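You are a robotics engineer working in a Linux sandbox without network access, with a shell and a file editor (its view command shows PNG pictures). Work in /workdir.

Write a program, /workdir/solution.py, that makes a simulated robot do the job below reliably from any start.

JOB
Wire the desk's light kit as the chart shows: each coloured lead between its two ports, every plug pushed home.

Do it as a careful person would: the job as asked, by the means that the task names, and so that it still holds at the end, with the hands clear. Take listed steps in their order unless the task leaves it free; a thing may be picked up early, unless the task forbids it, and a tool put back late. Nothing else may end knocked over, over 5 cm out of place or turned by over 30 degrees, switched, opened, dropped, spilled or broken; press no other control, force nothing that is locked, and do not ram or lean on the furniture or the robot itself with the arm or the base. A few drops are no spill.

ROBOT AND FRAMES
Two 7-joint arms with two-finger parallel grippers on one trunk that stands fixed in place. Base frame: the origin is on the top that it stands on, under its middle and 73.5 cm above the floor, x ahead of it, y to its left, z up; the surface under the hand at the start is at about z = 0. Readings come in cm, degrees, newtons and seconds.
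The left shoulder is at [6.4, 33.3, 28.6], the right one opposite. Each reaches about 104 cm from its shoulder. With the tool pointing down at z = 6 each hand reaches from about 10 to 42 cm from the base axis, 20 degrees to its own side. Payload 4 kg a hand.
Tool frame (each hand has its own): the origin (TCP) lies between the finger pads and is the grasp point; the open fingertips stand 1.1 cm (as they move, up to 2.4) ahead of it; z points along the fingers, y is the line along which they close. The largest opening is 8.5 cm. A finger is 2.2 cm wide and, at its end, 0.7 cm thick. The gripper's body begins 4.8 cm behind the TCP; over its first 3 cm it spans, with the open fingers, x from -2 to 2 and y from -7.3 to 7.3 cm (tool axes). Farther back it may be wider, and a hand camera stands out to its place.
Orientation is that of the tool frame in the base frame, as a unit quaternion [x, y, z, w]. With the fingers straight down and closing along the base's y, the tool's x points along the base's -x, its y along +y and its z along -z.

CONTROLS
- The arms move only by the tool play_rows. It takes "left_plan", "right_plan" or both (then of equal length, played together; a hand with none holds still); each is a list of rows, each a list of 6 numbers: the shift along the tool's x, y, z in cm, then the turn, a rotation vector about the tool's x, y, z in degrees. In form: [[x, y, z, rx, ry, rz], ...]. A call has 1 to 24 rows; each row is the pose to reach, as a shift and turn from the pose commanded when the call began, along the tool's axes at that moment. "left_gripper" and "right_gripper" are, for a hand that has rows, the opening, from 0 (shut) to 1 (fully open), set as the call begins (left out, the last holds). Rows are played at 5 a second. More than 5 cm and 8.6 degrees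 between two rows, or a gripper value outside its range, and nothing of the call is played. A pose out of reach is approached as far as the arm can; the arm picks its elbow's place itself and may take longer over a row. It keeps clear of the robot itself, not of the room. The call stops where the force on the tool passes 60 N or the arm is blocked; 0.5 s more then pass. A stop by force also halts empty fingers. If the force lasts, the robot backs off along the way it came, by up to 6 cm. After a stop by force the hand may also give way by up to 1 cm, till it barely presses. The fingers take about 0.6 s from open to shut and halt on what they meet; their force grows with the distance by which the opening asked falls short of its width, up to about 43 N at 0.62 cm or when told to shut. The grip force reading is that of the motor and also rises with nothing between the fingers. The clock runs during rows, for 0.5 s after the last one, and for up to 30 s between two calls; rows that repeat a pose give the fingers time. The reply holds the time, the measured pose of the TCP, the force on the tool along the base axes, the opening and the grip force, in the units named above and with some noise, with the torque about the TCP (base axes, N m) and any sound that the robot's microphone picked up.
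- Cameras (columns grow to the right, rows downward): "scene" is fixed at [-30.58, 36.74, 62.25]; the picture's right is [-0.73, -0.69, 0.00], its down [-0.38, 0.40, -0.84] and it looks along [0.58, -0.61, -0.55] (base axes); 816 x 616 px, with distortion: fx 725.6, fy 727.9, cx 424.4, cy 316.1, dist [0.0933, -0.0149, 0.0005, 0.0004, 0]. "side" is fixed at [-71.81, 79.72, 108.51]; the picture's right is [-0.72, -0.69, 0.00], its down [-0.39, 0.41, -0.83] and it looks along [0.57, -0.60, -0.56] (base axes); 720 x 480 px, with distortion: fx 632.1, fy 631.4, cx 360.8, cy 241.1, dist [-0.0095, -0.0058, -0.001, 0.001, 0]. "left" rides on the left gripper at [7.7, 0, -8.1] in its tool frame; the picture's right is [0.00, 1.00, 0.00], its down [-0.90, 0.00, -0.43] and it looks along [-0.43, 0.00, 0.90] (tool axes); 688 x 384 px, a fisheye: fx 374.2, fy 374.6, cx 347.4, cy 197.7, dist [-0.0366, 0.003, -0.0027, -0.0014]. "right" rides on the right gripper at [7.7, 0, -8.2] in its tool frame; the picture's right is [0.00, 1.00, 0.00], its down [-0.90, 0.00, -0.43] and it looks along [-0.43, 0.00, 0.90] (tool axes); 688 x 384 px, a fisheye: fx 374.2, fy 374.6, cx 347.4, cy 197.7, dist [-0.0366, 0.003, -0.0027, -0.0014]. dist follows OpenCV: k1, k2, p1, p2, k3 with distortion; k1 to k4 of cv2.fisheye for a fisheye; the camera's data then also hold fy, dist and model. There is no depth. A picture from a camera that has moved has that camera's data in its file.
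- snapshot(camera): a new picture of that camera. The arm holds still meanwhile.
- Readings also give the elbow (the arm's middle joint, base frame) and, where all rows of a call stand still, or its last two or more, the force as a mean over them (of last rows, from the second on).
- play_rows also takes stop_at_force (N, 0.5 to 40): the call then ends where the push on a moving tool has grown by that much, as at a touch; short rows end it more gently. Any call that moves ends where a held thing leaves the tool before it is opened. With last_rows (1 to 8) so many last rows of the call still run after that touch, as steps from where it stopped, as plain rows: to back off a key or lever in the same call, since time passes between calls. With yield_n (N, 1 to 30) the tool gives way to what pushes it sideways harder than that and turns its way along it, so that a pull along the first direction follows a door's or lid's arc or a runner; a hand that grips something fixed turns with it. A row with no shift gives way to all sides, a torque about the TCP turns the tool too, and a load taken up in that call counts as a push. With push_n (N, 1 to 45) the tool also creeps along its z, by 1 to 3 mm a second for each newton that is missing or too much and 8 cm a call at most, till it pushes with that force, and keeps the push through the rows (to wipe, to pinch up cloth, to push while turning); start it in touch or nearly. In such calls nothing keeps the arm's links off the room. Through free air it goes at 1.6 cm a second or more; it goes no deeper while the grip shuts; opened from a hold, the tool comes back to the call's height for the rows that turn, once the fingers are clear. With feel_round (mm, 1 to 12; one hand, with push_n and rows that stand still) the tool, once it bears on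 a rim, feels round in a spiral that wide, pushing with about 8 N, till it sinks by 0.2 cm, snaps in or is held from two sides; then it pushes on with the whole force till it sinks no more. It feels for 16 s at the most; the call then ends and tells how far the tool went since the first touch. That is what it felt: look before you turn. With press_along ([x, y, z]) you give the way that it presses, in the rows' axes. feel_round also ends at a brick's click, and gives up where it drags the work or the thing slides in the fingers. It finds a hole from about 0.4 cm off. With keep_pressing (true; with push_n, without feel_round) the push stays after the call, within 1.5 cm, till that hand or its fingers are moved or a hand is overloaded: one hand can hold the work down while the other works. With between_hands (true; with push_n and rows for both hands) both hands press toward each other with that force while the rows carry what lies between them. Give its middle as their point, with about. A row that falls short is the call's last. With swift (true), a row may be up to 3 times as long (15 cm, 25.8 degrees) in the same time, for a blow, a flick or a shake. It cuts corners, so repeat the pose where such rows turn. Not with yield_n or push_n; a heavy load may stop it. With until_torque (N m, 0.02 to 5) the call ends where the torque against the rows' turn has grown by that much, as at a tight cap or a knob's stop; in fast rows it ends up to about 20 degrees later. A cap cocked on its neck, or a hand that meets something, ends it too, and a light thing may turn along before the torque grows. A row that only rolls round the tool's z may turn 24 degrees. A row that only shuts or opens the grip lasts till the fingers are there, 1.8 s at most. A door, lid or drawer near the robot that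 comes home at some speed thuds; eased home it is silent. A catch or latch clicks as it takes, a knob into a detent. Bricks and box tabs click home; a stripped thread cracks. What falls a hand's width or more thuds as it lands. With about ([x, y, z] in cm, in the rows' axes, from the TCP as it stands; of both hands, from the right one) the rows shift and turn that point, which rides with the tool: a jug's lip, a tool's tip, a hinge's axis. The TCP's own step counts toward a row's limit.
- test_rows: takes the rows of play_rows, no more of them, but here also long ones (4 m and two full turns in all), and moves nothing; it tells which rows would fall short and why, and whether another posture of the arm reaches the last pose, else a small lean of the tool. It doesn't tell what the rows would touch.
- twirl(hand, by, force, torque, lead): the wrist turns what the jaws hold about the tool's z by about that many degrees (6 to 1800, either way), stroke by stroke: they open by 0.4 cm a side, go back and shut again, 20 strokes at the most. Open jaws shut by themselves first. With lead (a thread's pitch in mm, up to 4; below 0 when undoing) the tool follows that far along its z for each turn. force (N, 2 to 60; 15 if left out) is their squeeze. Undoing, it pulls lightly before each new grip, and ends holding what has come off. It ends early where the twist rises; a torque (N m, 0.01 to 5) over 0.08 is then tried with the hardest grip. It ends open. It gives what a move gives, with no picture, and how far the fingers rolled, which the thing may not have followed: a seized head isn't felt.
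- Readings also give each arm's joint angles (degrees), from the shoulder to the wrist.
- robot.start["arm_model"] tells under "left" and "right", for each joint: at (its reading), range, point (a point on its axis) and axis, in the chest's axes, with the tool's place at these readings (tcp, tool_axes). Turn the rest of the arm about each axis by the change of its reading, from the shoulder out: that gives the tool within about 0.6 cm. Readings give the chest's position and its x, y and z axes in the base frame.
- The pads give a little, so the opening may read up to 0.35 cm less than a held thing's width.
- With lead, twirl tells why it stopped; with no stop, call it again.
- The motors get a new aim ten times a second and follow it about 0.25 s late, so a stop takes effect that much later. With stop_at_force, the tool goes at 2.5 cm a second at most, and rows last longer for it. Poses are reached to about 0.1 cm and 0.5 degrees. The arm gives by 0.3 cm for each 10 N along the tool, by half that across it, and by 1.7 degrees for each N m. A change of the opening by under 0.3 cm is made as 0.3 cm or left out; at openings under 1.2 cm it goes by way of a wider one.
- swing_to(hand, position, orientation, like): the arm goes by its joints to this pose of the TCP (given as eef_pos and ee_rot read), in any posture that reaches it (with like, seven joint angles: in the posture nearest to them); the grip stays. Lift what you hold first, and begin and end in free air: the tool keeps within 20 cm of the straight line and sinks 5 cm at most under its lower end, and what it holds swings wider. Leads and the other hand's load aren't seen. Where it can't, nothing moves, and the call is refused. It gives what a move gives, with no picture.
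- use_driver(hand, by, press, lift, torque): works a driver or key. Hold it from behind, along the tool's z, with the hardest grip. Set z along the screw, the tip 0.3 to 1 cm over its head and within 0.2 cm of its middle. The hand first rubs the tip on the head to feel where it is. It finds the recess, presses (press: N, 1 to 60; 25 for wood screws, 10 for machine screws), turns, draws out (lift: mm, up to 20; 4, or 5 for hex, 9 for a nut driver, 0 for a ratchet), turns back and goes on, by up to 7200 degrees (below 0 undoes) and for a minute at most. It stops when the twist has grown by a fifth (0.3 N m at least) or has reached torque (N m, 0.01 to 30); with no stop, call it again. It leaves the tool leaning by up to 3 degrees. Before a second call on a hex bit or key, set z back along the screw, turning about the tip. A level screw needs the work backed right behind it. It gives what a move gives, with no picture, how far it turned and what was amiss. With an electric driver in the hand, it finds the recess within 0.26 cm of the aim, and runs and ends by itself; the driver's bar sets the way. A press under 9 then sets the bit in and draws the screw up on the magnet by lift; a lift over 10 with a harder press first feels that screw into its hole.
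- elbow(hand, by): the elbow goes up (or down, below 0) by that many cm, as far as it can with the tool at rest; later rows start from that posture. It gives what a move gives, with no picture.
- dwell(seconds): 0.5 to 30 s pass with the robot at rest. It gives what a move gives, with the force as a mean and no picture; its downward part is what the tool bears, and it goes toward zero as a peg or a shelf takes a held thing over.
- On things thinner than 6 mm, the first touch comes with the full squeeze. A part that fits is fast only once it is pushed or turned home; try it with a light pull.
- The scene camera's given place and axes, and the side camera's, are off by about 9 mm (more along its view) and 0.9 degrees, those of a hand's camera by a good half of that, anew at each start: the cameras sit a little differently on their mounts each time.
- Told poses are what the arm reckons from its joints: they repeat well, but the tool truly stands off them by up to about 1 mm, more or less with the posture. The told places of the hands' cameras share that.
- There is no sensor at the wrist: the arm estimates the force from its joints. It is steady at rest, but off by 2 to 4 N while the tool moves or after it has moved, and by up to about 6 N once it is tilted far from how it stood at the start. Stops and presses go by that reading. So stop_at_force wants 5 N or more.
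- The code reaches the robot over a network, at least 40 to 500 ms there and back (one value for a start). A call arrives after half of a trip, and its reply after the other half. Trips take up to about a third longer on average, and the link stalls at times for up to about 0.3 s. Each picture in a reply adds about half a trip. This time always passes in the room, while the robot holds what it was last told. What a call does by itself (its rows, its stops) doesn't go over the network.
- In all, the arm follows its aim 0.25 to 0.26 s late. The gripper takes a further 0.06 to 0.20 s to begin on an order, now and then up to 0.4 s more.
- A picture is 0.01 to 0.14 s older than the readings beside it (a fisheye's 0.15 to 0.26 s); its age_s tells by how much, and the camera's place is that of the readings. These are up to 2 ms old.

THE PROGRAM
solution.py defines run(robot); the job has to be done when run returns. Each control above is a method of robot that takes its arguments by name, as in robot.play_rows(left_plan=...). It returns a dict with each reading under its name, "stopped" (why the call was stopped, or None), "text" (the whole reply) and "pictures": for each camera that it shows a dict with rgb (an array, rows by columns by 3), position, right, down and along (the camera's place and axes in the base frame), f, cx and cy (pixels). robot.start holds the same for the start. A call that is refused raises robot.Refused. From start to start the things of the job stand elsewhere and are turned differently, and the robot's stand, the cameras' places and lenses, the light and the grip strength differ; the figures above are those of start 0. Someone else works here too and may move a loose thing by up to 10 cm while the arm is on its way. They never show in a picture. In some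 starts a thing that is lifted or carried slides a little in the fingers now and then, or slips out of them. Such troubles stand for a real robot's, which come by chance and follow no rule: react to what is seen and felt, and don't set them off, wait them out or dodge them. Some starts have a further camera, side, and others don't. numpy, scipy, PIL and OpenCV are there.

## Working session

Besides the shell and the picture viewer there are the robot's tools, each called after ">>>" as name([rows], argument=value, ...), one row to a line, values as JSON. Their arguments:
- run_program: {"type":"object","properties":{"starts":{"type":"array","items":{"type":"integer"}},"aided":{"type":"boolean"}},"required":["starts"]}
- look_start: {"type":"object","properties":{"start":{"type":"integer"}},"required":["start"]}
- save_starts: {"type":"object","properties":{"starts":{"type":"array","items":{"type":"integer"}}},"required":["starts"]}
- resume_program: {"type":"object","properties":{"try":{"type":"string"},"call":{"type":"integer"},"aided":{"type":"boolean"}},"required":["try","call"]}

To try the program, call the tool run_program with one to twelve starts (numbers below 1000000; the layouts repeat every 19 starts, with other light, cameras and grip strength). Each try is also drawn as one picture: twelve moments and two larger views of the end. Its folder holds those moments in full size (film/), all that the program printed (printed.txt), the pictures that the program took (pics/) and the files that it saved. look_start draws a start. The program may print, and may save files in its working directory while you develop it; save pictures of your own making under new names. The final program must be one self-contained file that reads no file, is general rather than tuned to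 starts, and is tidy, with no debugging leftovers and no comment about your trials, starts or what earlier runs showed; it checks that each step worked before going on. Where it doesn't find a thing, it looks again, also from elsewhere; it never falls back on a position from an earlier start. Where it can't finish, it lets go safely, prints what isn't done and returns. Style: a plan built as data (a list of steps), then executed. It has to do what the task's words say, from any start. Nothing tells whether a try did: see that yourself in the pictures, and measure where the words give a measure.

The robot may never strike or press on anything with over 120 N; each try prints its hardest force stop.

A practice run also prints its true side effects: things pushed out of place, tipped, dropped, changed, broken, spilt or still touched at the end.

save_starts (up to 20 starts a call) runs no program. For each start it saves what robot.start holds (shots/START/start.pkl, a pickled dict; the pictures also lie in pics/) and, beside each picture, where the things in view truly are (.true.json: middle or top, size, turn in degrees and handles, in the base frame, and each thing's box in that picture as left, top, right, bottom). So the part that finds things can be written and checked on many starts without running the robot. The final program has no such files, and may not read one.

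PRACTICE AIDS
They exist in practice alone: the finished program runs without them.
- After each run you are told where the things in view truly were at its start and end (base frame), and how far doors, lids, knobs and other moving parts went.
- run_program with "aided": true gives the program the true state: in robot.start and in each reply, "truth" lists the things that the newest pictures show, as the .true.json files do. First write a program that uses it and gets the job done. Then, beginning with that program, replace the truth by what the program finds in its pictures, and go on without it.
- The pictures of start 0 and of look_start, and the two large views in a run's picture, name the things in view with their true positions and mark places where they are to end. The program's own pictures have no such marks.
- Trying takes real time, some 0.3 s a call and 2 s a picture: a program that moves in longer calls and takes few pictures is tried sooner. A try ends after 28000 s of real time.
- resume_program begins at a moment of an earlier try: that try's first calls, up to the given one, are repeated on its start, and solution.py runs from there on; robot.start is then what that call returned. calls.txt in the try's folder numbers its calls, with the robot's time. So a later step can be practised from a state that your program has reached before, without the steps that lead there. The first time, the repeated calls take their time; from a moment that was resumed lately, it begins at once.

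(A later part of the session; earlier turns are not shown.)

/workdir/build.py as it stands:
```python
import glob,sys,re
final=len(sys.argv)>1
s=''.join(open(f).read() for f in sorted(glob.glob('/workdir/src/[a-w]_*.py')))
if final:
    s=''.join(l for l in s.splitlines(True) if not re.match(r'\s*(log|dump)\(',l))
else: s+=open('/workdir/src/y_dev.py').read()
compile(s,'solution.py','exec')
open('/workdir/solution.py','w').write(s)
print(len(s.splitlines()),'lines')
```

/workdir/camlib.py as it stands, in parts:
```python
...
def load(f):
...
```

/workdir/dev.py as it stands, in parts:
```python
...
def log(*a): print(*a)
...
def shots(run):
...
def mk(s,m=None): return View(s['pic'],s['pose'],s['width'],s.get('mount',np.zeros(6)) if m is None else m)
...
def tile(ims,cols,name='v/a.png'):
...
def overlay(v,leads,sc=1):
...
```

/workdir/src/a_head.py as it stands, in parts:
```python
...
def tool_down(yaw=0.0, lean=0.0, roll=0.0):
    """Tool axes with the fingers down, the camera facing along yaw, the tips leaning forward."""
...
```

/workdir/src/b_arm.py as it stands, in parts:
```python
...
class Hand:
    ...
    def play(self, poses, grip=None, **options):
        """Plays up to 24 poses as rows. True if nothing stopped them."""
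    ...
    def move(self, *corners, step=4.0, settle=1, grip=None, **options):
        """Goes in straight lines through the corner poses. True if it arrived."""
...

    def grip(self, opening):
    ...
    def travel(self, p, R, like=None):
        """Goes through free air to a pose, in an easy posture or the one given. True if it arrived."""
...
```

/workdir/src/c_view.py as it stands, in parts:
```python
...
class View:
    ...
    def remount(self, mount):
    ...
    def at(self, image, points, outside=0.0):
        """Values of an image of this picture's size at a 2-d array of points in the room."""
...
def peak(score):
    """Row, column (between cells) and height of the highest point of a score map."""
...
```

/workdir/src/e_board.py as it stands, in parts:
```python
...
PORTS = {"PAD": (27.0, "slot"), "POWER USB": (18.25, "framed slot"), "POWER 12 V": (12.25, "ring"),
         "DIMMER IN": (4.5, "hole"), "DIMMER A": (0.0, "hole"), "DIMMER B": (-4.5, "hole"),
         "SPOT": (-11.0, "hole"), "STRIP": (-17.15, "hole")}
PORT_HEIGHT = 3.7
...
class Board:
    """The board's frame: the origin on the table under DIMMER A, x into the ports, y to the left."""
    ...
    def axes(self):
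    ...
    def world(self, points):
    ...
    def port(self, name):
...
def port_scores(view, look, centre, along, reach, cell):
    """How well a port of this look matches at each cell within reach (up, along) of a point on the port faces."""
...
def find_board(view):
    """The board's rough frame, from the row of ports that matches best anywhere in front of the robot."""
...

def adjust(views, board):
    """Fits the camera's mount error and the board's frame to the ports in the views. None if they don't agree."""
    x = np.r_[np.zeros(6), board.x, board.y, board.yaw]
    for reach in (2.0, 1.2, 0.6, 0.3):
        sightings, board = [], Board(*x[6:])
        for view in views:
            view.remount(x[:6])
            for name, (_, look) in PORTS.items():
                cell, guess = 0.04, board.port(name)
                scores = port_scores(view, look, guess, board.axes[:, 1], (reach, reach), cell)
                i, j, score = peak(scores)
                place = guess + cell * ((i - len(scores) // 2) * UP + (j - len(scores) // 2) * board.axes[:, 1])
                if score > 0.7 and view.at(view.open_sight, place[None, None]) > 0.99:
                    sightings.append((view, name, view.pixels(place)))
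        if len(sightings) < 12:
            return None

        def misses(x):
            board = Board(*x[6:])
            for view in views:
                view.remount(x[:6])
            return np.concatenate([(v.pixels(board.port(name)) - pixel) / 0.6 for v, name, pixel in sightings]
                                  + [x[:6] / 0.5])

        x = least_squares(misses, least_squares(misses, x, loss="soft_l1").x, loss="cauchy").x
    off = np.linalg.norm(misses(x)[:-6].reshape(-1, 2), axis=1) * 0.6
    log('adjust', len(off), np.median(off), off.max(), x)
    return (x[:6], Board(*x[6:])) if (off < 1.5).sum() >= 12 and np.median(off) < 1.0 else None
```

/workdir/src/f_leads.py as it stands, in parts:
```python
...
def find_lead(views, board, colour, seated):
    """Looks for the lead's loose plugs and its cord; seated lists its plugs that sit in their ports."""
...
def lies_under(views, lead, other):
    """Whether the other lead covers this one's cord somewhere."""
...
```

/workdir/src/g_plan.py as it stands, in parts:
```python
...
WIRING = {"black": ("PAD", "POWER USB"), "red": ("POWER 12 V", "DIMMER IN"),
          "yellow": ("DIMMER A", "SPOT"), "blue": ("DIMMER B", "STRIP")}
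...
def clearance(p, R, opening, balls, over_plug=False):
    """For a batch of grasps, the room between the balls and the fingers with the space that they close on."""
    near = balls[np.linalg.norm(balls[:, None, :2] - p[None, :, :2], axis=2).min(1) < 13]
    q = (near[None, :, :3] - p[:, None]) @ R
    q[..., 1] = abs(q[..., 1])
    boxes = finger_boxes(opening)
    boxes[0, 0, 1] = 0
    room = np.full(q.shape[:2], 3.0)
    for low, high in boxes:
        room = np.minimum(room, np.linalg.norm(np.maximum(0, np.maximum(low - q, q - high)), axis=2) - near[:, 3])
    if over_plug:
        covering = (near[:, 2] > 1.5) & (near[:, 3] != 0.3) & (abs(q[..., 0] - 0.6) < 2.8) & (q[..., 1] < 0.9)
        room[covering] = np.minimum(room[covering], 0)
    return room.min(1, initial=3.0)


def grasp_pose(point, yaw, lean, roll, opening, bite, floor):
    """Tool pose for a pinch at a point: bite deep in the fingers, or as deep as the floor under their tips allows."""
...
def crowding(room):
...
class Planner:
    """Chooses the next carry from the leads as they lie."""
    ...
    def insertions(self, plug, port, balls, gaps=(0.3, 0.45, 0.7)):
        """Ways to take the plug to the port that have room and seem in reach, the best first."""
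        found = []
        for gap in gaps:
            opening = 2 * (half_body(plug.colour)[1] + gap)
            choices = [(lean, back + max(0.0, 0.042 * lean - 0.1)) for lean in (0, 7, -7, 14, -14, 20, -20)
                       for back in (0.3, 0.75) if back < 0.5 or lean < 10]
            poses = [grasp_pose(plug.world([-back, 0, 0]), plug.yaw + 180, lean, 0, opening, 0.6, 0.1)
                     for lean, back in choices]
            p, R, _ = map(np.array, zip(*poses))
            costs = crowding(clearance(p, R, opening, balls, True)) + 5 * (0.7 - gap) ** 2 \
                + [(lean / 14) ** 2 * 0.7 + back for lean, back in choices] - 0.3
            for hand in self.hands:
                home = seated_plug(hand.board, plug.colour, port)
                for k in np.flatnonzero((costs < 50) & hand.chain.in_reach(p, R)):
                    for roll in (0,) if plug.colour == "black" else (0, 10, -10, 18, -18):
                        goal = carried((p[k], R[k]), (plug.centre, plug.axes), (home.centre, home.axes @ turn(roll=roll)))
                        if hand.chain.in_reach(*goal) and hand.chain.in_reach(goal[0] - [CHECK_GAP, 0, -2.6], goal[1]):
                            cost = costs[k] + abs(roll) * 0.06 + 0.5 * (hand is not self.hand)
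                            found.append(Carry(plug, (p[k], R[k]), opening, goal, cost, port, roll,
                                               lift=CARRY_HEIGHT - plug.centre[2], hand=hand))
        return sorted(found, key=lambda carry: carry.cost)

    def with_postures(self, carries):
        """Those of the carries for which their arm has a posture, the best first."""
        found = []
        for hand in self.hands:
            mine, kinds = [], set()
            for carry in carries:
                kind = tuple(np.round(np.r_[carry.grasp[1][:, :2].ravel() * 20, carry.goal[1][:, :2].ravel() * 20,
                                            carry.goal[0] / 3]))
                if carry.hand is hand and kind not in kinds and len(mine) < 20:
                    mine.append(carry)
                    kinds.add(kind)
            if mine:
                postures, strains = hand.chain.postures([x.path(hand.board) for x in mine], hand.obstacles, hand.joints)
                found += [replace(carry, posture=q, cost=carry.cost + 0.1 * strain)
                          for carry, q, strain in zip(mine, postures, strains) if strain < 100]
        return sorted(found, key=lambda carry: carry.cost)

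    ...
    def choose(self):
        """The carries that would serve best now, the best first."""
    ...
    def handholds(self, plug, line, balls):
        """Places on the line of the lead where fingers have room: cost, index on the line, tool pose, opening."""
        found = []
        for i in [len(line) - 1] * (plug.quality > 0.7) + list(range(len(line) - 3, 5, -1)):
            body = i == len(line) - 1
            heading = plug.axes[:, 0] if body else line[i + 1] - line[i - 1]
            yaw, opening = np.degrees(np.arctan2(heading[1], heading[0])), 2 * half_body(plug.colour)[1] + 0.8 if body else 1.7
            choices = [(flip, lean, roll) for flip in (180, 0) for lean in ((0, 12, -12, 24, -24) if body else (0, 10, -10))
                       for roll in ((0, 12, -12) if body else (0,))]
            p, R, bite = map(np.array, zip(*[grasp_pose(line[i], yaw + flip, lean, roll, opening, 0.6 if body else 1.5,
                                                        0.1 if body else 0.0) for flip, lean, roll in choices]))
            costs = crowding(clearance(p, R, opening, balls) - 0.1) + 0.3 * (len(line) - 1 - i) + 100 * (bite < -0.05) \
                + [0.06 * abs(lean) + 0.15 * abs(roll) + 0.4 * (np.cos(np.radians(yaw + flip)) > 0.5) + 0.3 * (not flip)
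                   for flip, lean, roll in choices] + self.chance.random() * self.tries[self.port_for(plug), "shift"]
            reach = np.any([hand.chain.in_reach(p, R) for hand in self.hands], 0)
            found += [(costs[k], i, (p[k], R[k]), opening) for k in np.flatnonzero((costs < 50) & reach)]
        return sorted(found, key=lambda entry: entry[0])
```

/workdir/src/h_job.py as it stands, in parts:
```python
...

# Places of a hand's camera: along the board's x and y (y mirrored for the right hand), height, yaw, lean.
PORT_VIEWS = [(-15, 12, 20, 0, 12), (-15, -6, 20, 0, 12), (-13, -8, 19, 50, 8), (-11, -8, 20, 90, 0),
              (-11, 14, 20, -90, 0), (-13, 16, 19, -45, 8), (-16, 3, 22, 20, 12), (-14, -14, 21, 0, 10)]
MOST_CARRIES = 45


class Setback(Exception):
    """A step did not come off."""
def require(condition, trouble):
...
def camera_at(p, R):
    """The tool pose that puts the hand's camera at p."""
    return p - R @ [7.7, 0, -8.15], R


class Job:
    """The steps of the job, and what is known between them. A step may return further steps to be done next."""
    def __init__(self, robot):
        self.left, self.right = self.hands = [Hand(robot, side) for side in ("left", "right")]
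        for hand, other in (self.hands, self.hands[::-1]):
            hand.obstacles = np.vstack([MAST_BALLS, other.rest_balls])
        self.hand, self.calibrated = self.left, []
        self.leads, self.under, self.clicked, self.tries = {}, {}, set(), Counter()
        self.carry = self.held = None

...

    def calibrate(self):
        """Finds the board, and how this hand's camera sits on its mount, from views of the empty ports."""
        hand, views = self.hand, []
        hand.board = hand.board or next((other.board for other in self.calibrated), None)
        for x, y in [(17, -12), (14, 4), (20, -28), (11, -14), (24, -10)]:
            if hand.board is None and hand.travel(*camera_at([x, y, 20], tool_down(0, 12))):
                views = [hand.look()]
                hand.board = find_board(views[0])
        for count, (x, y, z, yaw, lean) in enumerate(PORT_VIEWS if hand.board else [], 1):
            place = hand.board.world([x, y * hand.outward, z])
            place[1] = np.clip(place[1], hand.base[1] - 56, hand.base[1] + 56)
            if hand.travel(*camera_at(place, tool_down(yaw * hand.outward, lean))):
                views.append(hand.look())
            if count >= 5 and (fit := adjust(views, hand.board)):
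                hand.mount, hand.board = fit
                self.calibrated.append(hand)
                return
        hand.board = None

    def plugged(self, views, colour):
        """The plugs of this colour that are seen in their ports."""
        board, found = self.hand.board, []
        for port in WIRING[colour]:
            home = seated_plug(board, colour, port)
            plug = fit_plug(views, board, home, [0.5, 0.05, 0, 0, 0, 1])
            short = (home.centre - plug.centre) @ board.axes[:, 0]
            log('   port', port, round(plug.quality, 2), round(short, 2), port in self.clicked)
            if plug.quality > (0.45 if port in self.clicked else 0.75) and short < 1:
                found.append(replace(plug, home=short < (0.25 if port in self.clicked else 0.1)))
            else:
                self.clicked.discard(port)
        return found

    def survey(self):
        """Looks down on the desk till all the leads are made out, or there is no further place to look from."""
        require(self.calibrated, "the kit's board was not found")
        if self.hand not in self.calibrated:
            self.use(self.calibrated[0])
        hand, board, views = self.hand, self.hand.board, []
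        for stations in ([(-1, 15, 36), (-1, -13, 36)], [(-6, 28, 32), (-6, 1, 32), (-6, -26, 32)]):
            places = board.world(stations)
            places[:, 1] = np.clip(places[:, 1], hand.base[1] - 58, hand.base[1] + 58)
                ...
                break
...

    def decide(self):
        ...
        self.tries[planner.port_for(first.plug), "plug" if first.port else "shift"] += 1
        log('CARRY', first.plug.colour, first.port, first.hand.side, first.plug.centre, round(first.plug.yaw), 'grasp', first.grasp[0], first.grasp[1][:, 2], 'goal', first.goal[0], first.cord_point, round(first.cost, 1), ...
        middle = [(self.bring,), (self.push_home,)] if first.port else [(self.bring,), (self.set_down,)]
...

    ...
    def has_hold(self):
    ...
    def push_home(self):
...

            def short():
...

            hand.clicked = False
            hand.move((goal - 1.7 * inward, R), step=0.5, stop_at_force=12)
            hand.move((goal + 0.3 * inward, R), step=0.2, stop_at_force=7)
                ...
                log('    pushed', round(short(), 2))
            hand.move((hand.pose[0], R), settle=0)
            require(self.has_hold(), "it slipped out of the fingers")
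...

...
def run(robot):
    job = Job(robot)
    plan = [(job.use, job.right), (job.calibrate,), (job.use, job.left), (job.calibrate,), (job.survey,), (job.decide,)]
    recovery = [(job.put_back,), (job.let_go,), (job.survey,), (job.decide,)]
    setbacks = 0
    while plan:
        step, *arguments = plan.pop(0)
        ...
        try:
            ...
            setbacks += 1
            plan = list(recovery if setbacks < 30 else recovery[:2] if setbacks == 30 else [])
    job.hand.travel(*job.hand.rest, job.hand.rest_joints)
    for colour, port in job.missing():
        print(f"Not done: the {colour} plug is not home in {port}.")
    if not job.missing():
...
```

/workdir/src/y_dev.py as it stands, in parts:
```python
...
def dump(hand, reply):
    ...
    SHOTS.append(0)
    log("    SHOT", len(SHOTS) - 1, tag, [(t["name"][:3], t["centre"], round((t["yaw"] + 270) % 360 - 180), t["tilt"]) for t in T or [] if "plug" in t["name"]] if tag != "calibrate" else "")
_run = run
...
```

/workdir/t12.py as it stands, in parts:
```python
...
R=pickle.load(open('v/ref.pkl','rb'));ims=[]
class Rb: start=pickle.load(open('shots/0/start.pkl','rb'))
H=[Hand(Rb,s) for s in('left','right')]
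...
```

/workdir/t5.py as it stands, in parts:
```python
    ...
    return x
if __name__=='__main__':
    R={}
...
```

```bash
cd /workdir && python - <<'E'
p='src/e_board.py';s=open(p).read()
a=s.index('def adjust(')
s=s[:a]+'''def sight_ports(view, board, reach):
    """The ports that are seen within reach of where they should be: places on the board, and pixels."""
    cell, places, pixels = 0.04, [], []
    for name, (y, look) in PORTS.items():
        scores = port_scores(view, look, board.port(name), board.axes[:, 1], (reach, reach), cell)
        i, j, score = peak(scores)
        seen = board.world(np.array([0, y, PORT_HEIGHT]) + cell * np.array([0, j - len(scores) // 2, i - len(scores) // 2]))
        if score > 0.7 and view.at(view.open_sight, seen[None, None]) > 0.99:
            places.append([0, y, PORT_HEIGHT])
            pixels.append(view.pixels(seen))
    return np.reshape(places, (-1, 3)), np.reshape(pixels, (-1, 2))


def adjust(views, owners, board):
    """Fits the ports in the views, which were taken by hand 0 or 1 as owners tells.

    Unknown are the board's frame, each camera's mount error, and how far each arm stands off its told poses, on the
    whole and at each view. Gives for each hand the mount error and the board's frame, or None if it fits badly.
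    """
    likely = np.r_[10, 10, 5, np.tile([0.45] * 6 + [0.06] * 2, 2), [0.03] * 3 * len(views)]

    def fitted(x, k):
        own = x[3 + 8 * k:11 + 8 * k]
        return own[:6], Board(board.x + x[0] + own[6], board.y + x[1] + own[7], board.yaw + x[2])

    def misses(x):
        for view, k, shift, (places, pixels) in zip(views, owners, x[19:].reshape(-1, 3), sightings):
            mount, frame = fitted(x, k)
            view.remount(mount)
            yield view.pixels(frame.world(places) + shift) - pixels

    def softened(x):
        miss = np.vstack(list(misses(x))).ravel() / 0.5
        return np.r_[miss / (1 + (miss / 2) ** 2) ** 0.25, x / likely]

    x = np.zeros(len(likely))
    for reach in (2.0, 1.0, 0.4):
        sightings = []
        for view, k in zip(views, owners):
            view.remount(fitted(x, k)[0])
            sightings.append(sight_ports(view, fitted(x, k)[1], reach))
        x = least_squares(softened, x, x_scale=likely, ftol=1e-4).x
    off = [np.linalg.norm(miss, axis=1) for miss in misses(x)]
    good = [[(miss < 1.2).sum() for miss, owner in zip(off, owners) if owner == k] for k in (0, 1)]
    log('adjust', good, [len(o) for o in off], np.median(np.concatenate(off)), *[(fitted(x, k)[0], np.array([*vars(fitted(x, k)[1]).values()])) for k in (0, 1)], abs(x[19:]).max())
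    return [fitted(x, k) if sum(good[k]) >= 12 and np.count_nonzero(good[k]) >= 3 else None for k in (0, 1)]
'''
open(p,'w').write(s)

p='src/h_job.py';s=open(p).read()
a=s.index('# Places of a hand');b=s.index('MOST_CARRIES')
s=s[:a]+'''# Views of the ports: the camera's yaw and lean, how far it is before them, and the end of the row that it favours.
PORT_VIEWS = [(90, 0, 10, 0), (50, 8, 13, 0), (0, 12, 15, 1), (0, 12, 15, -1), (-50, 8, 13, 0), (-90, 0, 10, 0)]
'''+s[b:]
a=s.index('    def calibrate(');b=s.index('    def plugged(')
s=s[:a]+'''    def seek_board(self):
        """Looks for the row of ports, from one place after another."""
        for x, y in [(17, -16), (14, 2), (20, -30), (11, -14), (24, -12)]:
            if self.hand.travel(*camera_at([x, y, 20], tool_down(0, 12))) and (board := find_board(self.hand.look())):
                self.left.board = self.right.board = board
                return
        raise Setback("the kit's board was not found")

    def view_ports(self):
        """Takes pictures of the empty ports from several sides, where this arm gets a good view with ease."""
        hand, board = self.hand, self.hand.board
        hand.grip(2)
        for yaw, lean, back, end in PORT_VIEWS:
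            R, places = tool_down(yaw * hand.outward, lean), board.world([(-back, y, 20) for y in range(-27, 40, 3)])
            rays = np.array([board.port(name) for name in PORTS]) - places[:, None]
            across, down, ahead = np.moveaxis(rays @ R @ CAMERA_AXES, 2, 0)
            shown = ((abs(across) < 1.1 * ahead) & (abs(down) < 0.48 * ahead) & (np.linalg.norm(rays, axis=2) < 32)).sum(1)
            poses = [camera_at(place, R) for place in places]
            postures, strains = hand.chain.postures([[pose] for pose in poses], hand.obstacles, hand.joints)
            k = np.argmax(shown - 0.08 * strains + 0.15 * end * hand.outward * places[:, 1])
            if strains[k] < 100 and shown[k] and hand.travel(*poses[k], postures[k]):
                self.port_views.append((hand.look(), self.hands.index(hand)))
        hand.grip(8.5)

    def calibrate(self):
        """Works out where the ports are, and how each hand's camera sits on its mount."""
        require(self.port_views, "the ports were not seen")
        for hand, fit in zip(self.hands, adjust(*zip(*self.port_views), self.hand.board)):
            if fit:
                hand.mount, hand.board = fit
                self.calibrated.append(hand)
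        require(self.calibrated, "the pictures of the ports do not agree")

'''+s[b:]
s=s.replace("self.hand, self.calibrated = self.left, []","self.hand, self.port_views, self.calibrated = self.left, [], []")
s=s.replace('''        require(self.calibrated, "the kit's board was not found")
''','')
s=s.replace('''    return p - R @ [7.7, 0, -8.15], R''','''    return p - R @ CAMERA_PLACE, R''')
s=s.replace('''MOST_CARRIES = 45
''','''CAMERA_PLACE, CAMERA_AXES = [7.7, 0, -8.15], np.array([[0, 1, 0], [-0.9, 0, -0.43], [-0.43, 0, 0.9]]).T
MOST_CARRIES = 45
''')
s=s.replace('''    plan = [(job.use, job.right), (job.calibrate,), (job.use, job.left), (job.calibrate,), (job.survey,), (job.decide,)]
    recovery = [(job.put_back,), (job.let_go,), (job.survey,), (job.decide,)]
    setbacks = 0
''','''    opening = [(job.use, job.right), (job.seek_board,), (job.view_ports,), (job.use, job.left), (job.view_ports,),
               (job.calibrate,), (job.survey,), (job.decide,)]
    recovery = [(job.put_back,), (job.let_go,), (job.survey,), (job.decide,)]
    plan, setbacks = list(opening), 0
''')
s=s.replace('''            plan = list(recovery if setbacks < 30 else recovery[:2] if setbacks == 30 else [])
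''','''            plan = list(recovery if setbacks < 30 else recovery[:2] if setbacks == 30 else [])
            if not job.calibrated:
                plan = list(opening) if setbacks < 3 else []
''')
a=s.index("            hand.move((goal - 1.7 * inward, R)");b=s.index("            hand.move((hand.pose[0], R), settle=0)")
s=s[:a]+'''            hand.move((goal - 1.6 * inward, R), step=0.5, stop_at_force=12)
            hand.move((goal + 1.2 * inward, R), step=0.25, stop_at_force=12)
            log('    touch', round(short(), 2), hand.pose[0] - goal)
            if short() > 0.75 and not hand.clicked and self.has_hold():
                hand.play([hand.aim] * 5, push_n=25, feel_round=4, press_along=(inward @ R).tolist())
                log('    felt', round(short(), 2), hand.pose[0] - goal)
            if short() < 0.8 and not hand.clicked and self.has_hold():
                hand.move((hand.pose[0] + (short() + 2.2) * inward, R), step=0.25, stop_at_force=30)
                log('    pushed', round(short(), 2), hand.pose[0] - goal, hand.clicked)
'''+s[b:]
open(p,'w').write(s)
p='src/g_plan.py';s=open(p).read()
s=s.replace("[len(line) - 1] * (plug.quality > 0.7)","[len(line) - 1] * bool(plug.quality > 0.7)")
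open(p,'w').write(s)
p='src/y_dev.py';s=open(p).read()
s=s.replace('if tag != "calibrate" else ""','if tag not in ("view_ports", "seek_board") else ""')
open(p,'w').write(s)
E
python - <<'E'
import os;os.chdir('/workdir')
from dev import *
for run in ('008_start12','008_start0','008_start1'):
    S=[s for s in shots(run) if s['tag']=='calibrate'];t=time.time()
    b=Board(*[s for s in S if s['side']=='right' and s['board']][0]['board'])
    adjust([mk(s,np.zeros(6)) for s in S],[int(s['side']=='right') for s in S],b);print(time.time()-t)
E
python t12.py 005_start0 005_start12 006_start1 006_start2 2>&1 | tail -50
```

```text
adjust [[np.int64(8), np.int64(8), np.int64(6), np.int64(2), np.int64(2)], [np.int64(6), np.int64(5), np.int64(7)]] [6, 5, 7, 8, 8, 6, 2, 2] 0.2792763735658177 (array([-0.09, -0.19,  0.24, -0.39,  0.1 , -0.1 ]), array([ 32.5 , -30.96,   0.2 ])) (array([ 0.54, -0.21,  0.64, -0.01,  0.07,  0.33]), array([ 32.43, -30.93,   0.2 ])) 0.05465144191270352
0.9110586643218994
adjust [[np.int64(8), np.int64(7), np.int64(7), np.int64(3), np.int64(2)], [np.int64(8), np.int64(8), np.int64(7), np.int64(2), np.int64(2)]] [8, 8, 7, 2, 2, 8, 7, 7, 3, 2] 0.183233886598833 (array([ 0.11,  0.12, -0.51,  0.29, -0.07,  0.06]), array([ 32.44, -15.86,   0.04])) (array([-0.12,  0.13, -1.16, -0.2 , -0.95, -0.22]), array([ 32.49, -15.95,   0.04])) 0.028264353695152063
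1.224210500717163
adjust [[np.int64(8), np.int64(7), np.int64(6), np.int64(3), np.int64(2)], [np.int64(8), np.int64(8), np.int64(7), np.int64(3), np.int64(2)]] [8, 8, 7, 3, 2, 8, 7, 6, 3, 2] 0.20842526177451798 (array([ 0.38,  0.02, -0.11,  0.19,  0.27, -0.21]), array([ 32.48, -10.95,   0.01])) (array([-0.32,  0.13, -0.69, -0.3 , -0.3 ,  0.25]), array([ 32.46, -10.99,   0.01])) 0.041788179833691486
1.1406095027923584
[array([-35.  ,  -2.42,  12.35,  99.06,   0.52,  83.3 ,  47.31]), array([-17.27,  -3.24,  29.03,  99.52,   1.58,  83.31,  46.06])]
005_start0 3.9 {'black': set(), 'red': set(), 'yellow': set(), 'blue': set()}
  rank black PAD [16.95 11.94  0.6 ] 78 0.95 harm 15.1 way 0.2
  rank black POWER USB [ 19.04 -12.6    0.6 ] -68 0.94 harm 7.9 way 0.1
  rank red POWER 12 V [23.66 13.48  0.7 ] 73 0.98 harm 17.5 way 0.0
  rank red DIMMER IN [ 23.74 -10.97   0.7 ] -73 0.98 harm 6.7 way 1.0
  rank yellow DIMMER A [ 19.84 -19.5    0.7 ] 78 0.98 harm 6.0 way 0.0
  rank yellow SPOT [ 21.96 -43.78   0.7 ] -68 0.98 harm 14.6 way 0.7
  rank blue DIMMER B [29.77 -4.3   0.7 ] 70 0.99 harm 2.8 way None
  rank blue STRIP [ 28.59 -28.65   0.7 ] -75 0.98 harm 5.0 way None
-> yellow DIMMER A left [ 19.78 -19.79   2.47] [ 30.65 -15.89   5.47] None 0.5 2.8 0 [  86.   43.   18.   82.  -15.   58. -142.] 0.3
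-> yellow DIMMER A left [ 19.73 -20.02   2.59] [ 30.42 -15.89   5.59] None 0.7 2.8 0 [  87.   49.   20.   70.  -12.   70. -146.] 0.3
005_start12 3.6 {'black': set(), 'red': set(), 'yellow': set(), 'blue': set()}
  rank black POWER USB [ 27.81 -25.45   0.6 ] -72 0.95 harm 5.0 way None
  rank black PAD [27.58 -0.88  0.6 ] 72 0.91 harm 5.0 way None
  rank red DIMMER IN [ 19.01 -23.03   0.7 ] -83 0.98 harm 13.7 way 0.0
  rank red POWER 12 V [23.18  1.09  0.7 ] 63 0.97 harm 6.2 way 0.1
  rank yellow DIMMER A [ 19.63 -32.76   0.7 ] 76 0.99 harm 9.6 way 0.2
  rank yellow SPOT [ 21.11 -57.1    0.7 ] -69 0.97 harm 5.7 way 1.0
  rank blue DIMMER B [ 29.53 -34.55   0.7 ] 63 0.98 harm 5.0 way None
  rank blue STRIP [ 25.35 -58.62   0.7 ] -83 0.98 harm 5.0 way 1.1
-> blue STRIP right [ 25.31 -58.32   2.5 ] [ 30.93 -48.28   5.5 ] None 1.2 2.3 0 [-70.  21. -22. 125.  13.  36. -44.] 0.2
-> blue STRIP right [ 25.31 -58.36   2.62] [ 30.97 -48.28   5.62] None 1.5 2.3 0 [-75.  26. -24. 118.  10.  45. -38.] 0.2
006_start1 3.6 {'black': set(), 'red': set(), 'yellow': {'blue'}, 'blue': set()}
  rank black POWER USB [ 17.48 -18.78   0.6 ] -63 0.95 harm 3.9 way 0.0
  rank black PAD [13.77  5.56  0.6 ] 82 0.92 harm 3.9 way None
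  rank red POWER 12 V [19.14 15.78  0.7 ] 69 0.98 harm 4.2 way 0.5
  rank red DIMMER IN [17.08 -8.58  0.7 ] -78 0.98 harm 12.2 way 0.0
  rank yellow DIMMER A [29.84 -5.19  0.7 ] 73 0.97 harm 16.0 way None
  rank yellow SPOT [ 30.26 -29.65   0.7 ] -72 0.96 harm 12.9 way None
  rank blue DIMMER B [ 27.99 -13.65   0.7 ] 78 0.99 harm 5.8 way None
  rank blue STRIP [ 28.99 -38.16   0.7 ] -70 0.98 harm 13.7 way None
-> black POWER USB left [ 17.34 -18.51   2.45] [30.59  7.32  5.55] None 0.3 3.0999999999999996 0 [ 90.  41.  21.  86. -17.  56.  -1.] 0.2
-> black POWER USB left [ 17.24 -18.29   2.56] [30.35  7.32  5.66] None 0.4 3.0999999999999996 0 [ 93.  36.  22.  97. -16.  43.  -1.] 0.2
006_start2 3.7 {'black': set(), 'red': set(), 'yellow': {'red'}, 'blue': set()}
  rank black POWER USB [30.85 -6.23  0.6 ] -66 0.93 harm 2.4 way None
  rank black PAD [29.34 18.65  0.6 ] 78 0.88 harm 2.2 way None
  rank red DIMMER IN [ 16.33 -17.93   0.7 ] -60 0.97 harm 13.7 way 0.1
  rank red POWER 12 V [11.13  5.82  0.7 ] 87 0.97 harm 5.7 way 1.0
  rank yellow DIMMER A [18.41 -8.63  0.7 ] 62 0.98 harm 20.5 way 0.0
  rank yellow SPOT [ 13.76 -32.52   0.7 ] -84 0.97 harm 9.7 way None
  rank blue DIMMER B [ 24.09 -12.23   0.7 ] 77 0.98 harm 2.3 way 0.0
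  rank blue STRIP [ 25.85 -36.48   0.7 ] -69 0.98 harm 2.2 way 0.3
-> blue DIMMER B left [ 24.02 -12.53   2.47] [ 30.74 -15.35   5.47] None 0.5 2.8 0 [  92.   40.   39.   95.  -30.   56. -120.] 0.6
-> blue DIMMER B left [ 23.97 -12.75   2.59] [ 30.5  -15.35   5.59] None 0.6 2.8 0 [  82.   41.   18.   85.   -9.   61. -140.] 0.6
```

```bash
cd /workdir && cat > t16.py <<'E'
from dev import *
import dev
class Rb: start=pickle.load(open('shots/0/start.pkl','rb'))
def replay(run,idx,quiet=True):
    S=shots(run);J=Job(Rb);J.calibrated=J.hands
    for h in J.hands: h.board=Board(*[s for s in S[:max(idx)+1] if s['side']==h.side and s['board']][-1]['board'])
    for h in J.hands:
        if h.side==S[idx[0]]['side']: J.hand=h;h.joints=S[idx[-1]]['q']
        else: h.joints=h.rest_joints
    V=[mk(S[k]) for k in idx];l=dev.log
    if quiet: dev.log=lambda *a:0
    J.leads={c:find_lead(V,J.hand.board,c,J.plugged(V,c)) for c in WIRING};dev.log=l
    for L in J.leads.values():
        for p in L.plugs: p.home=bool(p.port)
    f={c:L for c,L in J.leads.items() if L.plugs}
    J.under={c:{o for o in f if o!=c and lies_under(V,f[c],f[o])} for c in f}
    return J,V,S
if __name__=='__main__':
    run=sys.argv[1];idx=list(map(int,sys.argv[2].split(',')))
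    J,V,S=replay(run,idx,len(sys.argv)<4);t=time.time()
    w=Planner(J.hands,J.hand,WIRING,J.leads,J.under,Counter()).choose();print(time.time()-t,J.under)
    for c in w[:3]: print('->',c.plug.colour,c.port,c.hand.side,c.grasp[0],c.grasp[1][:,2],c.goal[0],c.cord_point,round(c.cost,1),c.opening,c.roll,c.posture.round())
    ims=[]
    for v in V:
        im=overlay(v,J.leads.values(),2)
        if w:
            for (p,R),col in((w[0].grasp,(0,255,0)),(w[0].goal,(0,255,255))):
                for sg in(1,-1):
                    q=p+np.array([[-1.1,sg*w[0].opening/2,2.4],[1.1,sg*w[0].opening/2,2.4]])@R.T
                    cv2.polylines(im,[np.round(v.pixels(q)*2).astype(np.int32)],False,col,2)
        ims.append(im)
    tile(ims,1)
E
grep SHOT runs/008_start1/log.txt | cut -c1-30 | tail -4; python t16.py 008_start1 18,19
```

```text
    SHOT 16 take_aim [('bla', 
    SHOT 17 line_up [('bla', [
    SHOT 18 survey [('bla', [9
    SHOT 19 survey [('bla', [9
  rank black PAD [9.38 6.54 0.6 ] 132 0.9 harm 4.0 way None
  rank red DIMMER IN [ 15.74 -10.26   0.7 ] -90 0.98 harm 10.0 way 0.0
  rank yellow SPOT [ 30.17 -29.72   0.7 ] -72 0.96 harm 9.7 way None
  rank yellow DIMMER A [29.93 -5.33  0.7 ] 73 0.94 harm 15.9 way None
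  rank blue DIMMER B [ 28.   -13.71   0.7 ] 78 0.98 harm 6.3 way None
  rank blue STRIP [ 28.86 -38.25   0.7 ] -71 0.98 harm 13.8 way None
0.515110969543457 {'black': {'red'}, 'red': set(), 'yellow': {'blue'}, 'blue': set()}
-> black None right [14.14  1.6   2.42] [ 0.  0. -1.] [13.57  4.81  2.57] [14.14  1.6   0.7 ] 3.1 1.7 0.0 [100.  25.  31. 120. -20.  40. -88.]
-> black None right [13.37  2.24  2.42] [ 0.  0. -1.] [13.02  5.65  2.57] [13.37  2.24  0.7 ] 3.1 1.7 0.0 [104.  26.  35. 120. -22.  41. -99.]
-> black None right [13.37  2.24  2.42] [ 0.  0. -1.] [13.02  6.21  2.57] [13.37  2.24  0.7 ] 3.1 1.7 0.0 [104.  26.  35. 120. -22.  41. -99.]
```

View /workdir/v/a.png

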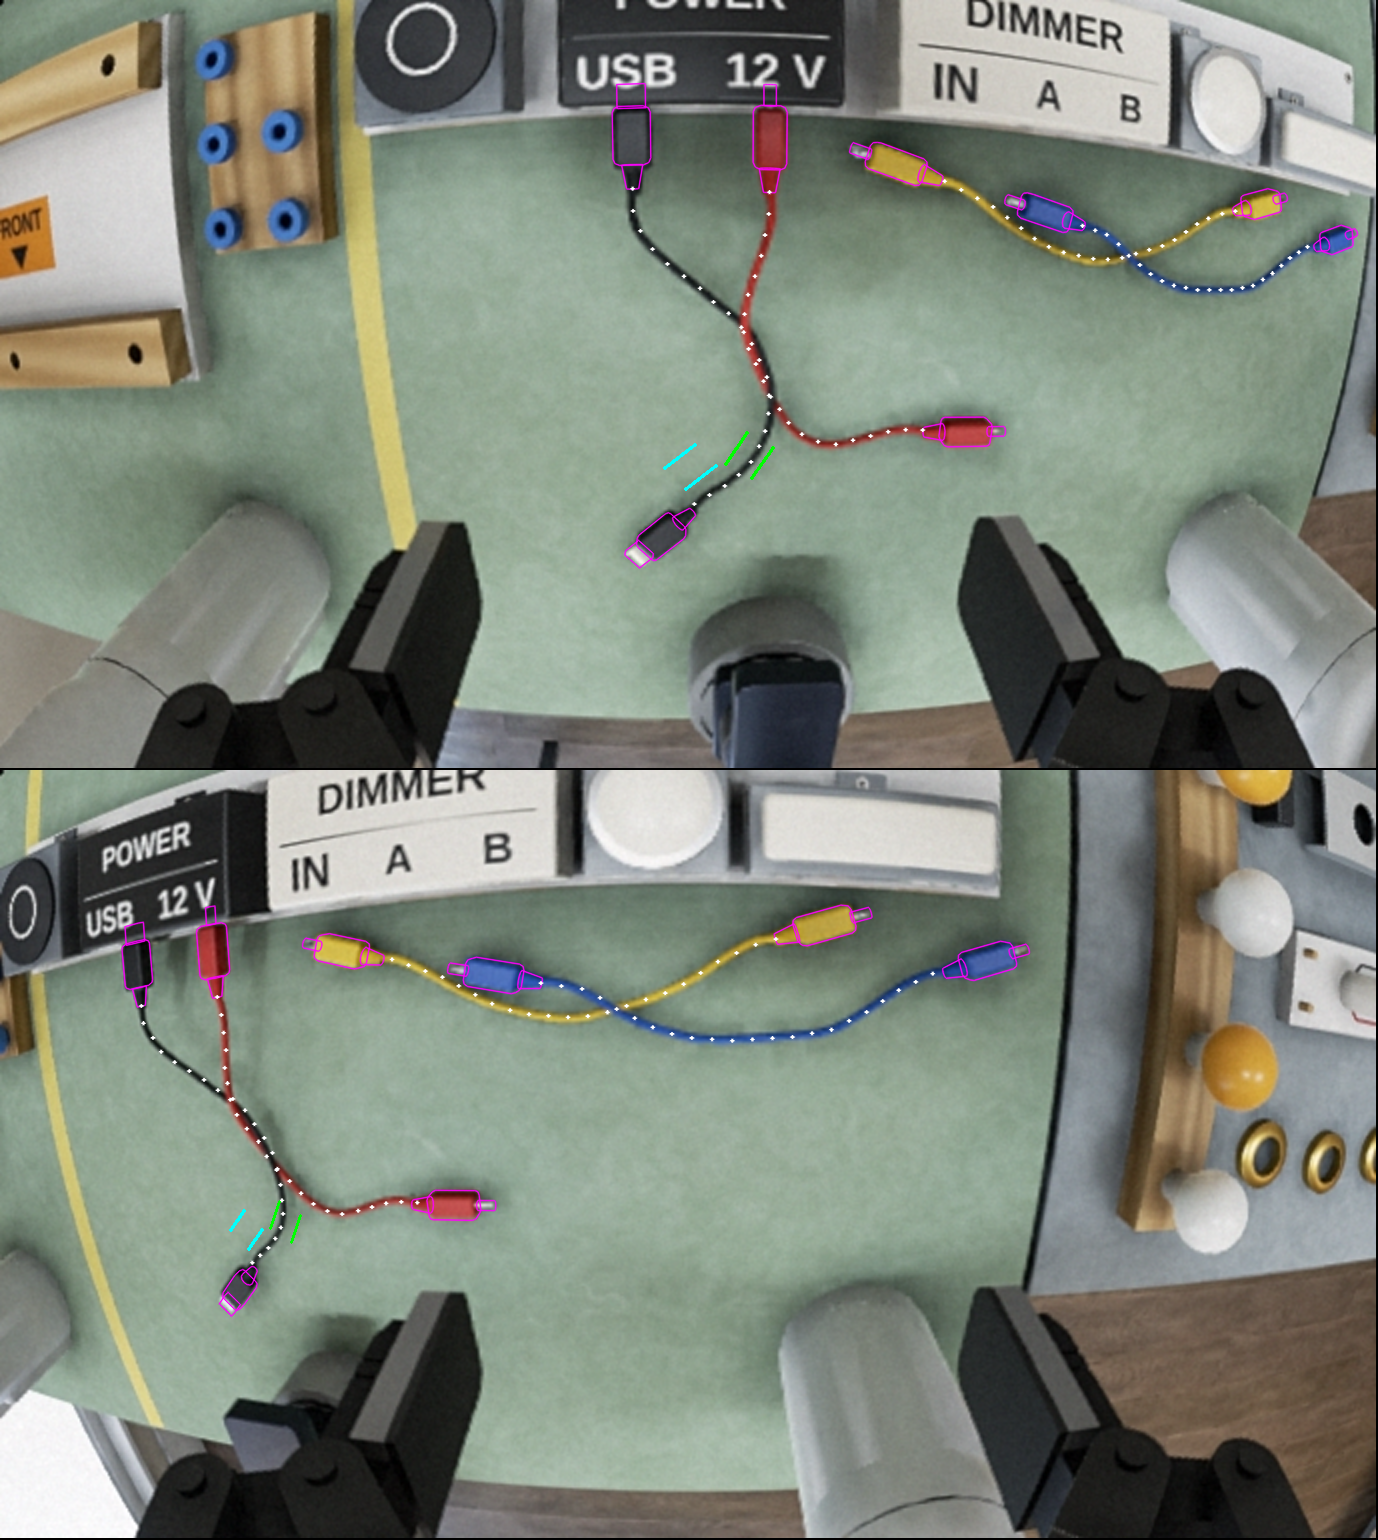

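```bash
cd /workdir && python - <<'E'
p='src/g_plan.py';s=open(p).read()
old=s[s.index("            choices = [(lean, back + max("):s.index("            for hand in self.hands:\n                home = seated_plug")]
new='''            choices = [(facing, lean, back + max(0.0, 0.042 * lean - 0.1)) for facing in (-1, 1)
                       for lean in (0, 7, -7, 14, -14, 20, -20) for back in (0.3, 0.75) if back < 0.5 or lean < 10]
            poses = [grasp_pose(plug.world([-back, 0, 0]), plug.yaw + 180 * (facing < 0), -facing * lean, 0, opening, 0.6, 0.1)
                     for facing, lean, back in choices]
            p, R, _ = map(np.array, zip(*poses))
            costs = crowding(clearance(p, R, opening, balls, True)) + 5 * (0.7 - gap) ** 2 - 0.3 \\
                + [(lean / 14) ** 2 * 0.7 + back + 0.5 * (facing > 0) for facing, lean, back in choices]
'''
s=s.replace(old,new)
s=s.replace("(abs(q[..., 0] - 0.6) < 2.8)","(abs(q[..., 0]) < 3.0)")
s=s.replace("and len(mine) < 20:","and len(mine) < 28:")
open(p,'w').write(s)
p='src/h_job.py';s=open(p).read()
s=s.replace("'grasp', first.grasp[0], first.grasp[1][:, 2],","'grasp', first.grasp[0], first.grasp[1][:, 2], 'FWD' if first.grasp[1][:, 0] @ first.plug.axes[:, 0] < 0 else 'REV',")
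s=s.replace("round(first.cost, 1), first.opening,","round(first.cost, 1), round(first.opening, 1),")
open(p,'w').write(s)
E
python t16.py 008_start1 18,19; python build.py
```

```text
  rank black PAD [9.38 6.54 0.6 ] 132 0.9 harm 4.0 way None
  rank red DIMMER IN [ 15.74 -10.26   0.7 ] -90 0.98 harm 10.0 way 0.0
  rank yellow SPOT [ 30.17 -29.72   0.7 ] -72 0.96 harm 9.7 way None
  rank yellow DIMMER A [29.93 -5.33  0.7 ] 73 0.94 harm 15.9 way None
  rank blue DIMMER B [ 28.   -13.71   0.7 ] 78 0.98 harm 6.3 way None
  rank blue STRIP [ 28.86 -38.25   0.7 ] -71 0.98 harm 13.8 way None
0.7049884796142578 {'black': {'red'}, 'red': set(), 'yellow': {'blue'}, 'blue': set()}
-> black None right [14.14  1.6   2.42] [ 0.  0. -1.] [13.57  4.81  2.57] [14.14  1.6   0.7 ] 3.1 1.7 0.0 [100.  25.  31. 120. -20.  40. -88.]
-> black None right [13.37  2.24  2.42] [ 0.  0. -1.] [13.02  5.65  2.57] [13.37  2.24  0.7 ] 3.1 1.7 0.0 [104.  26.  35. 120. -22.  41. -99.]
-> black None right [13.37  2.24  2.42] [ 0.  0. -1.] [13.02  6.21  2.57] [13.37  2.24  0.7 ] 3.1 1.7 0.0 [104.  26.  35. 120. -22.  41. -99.]
1340 lines
```

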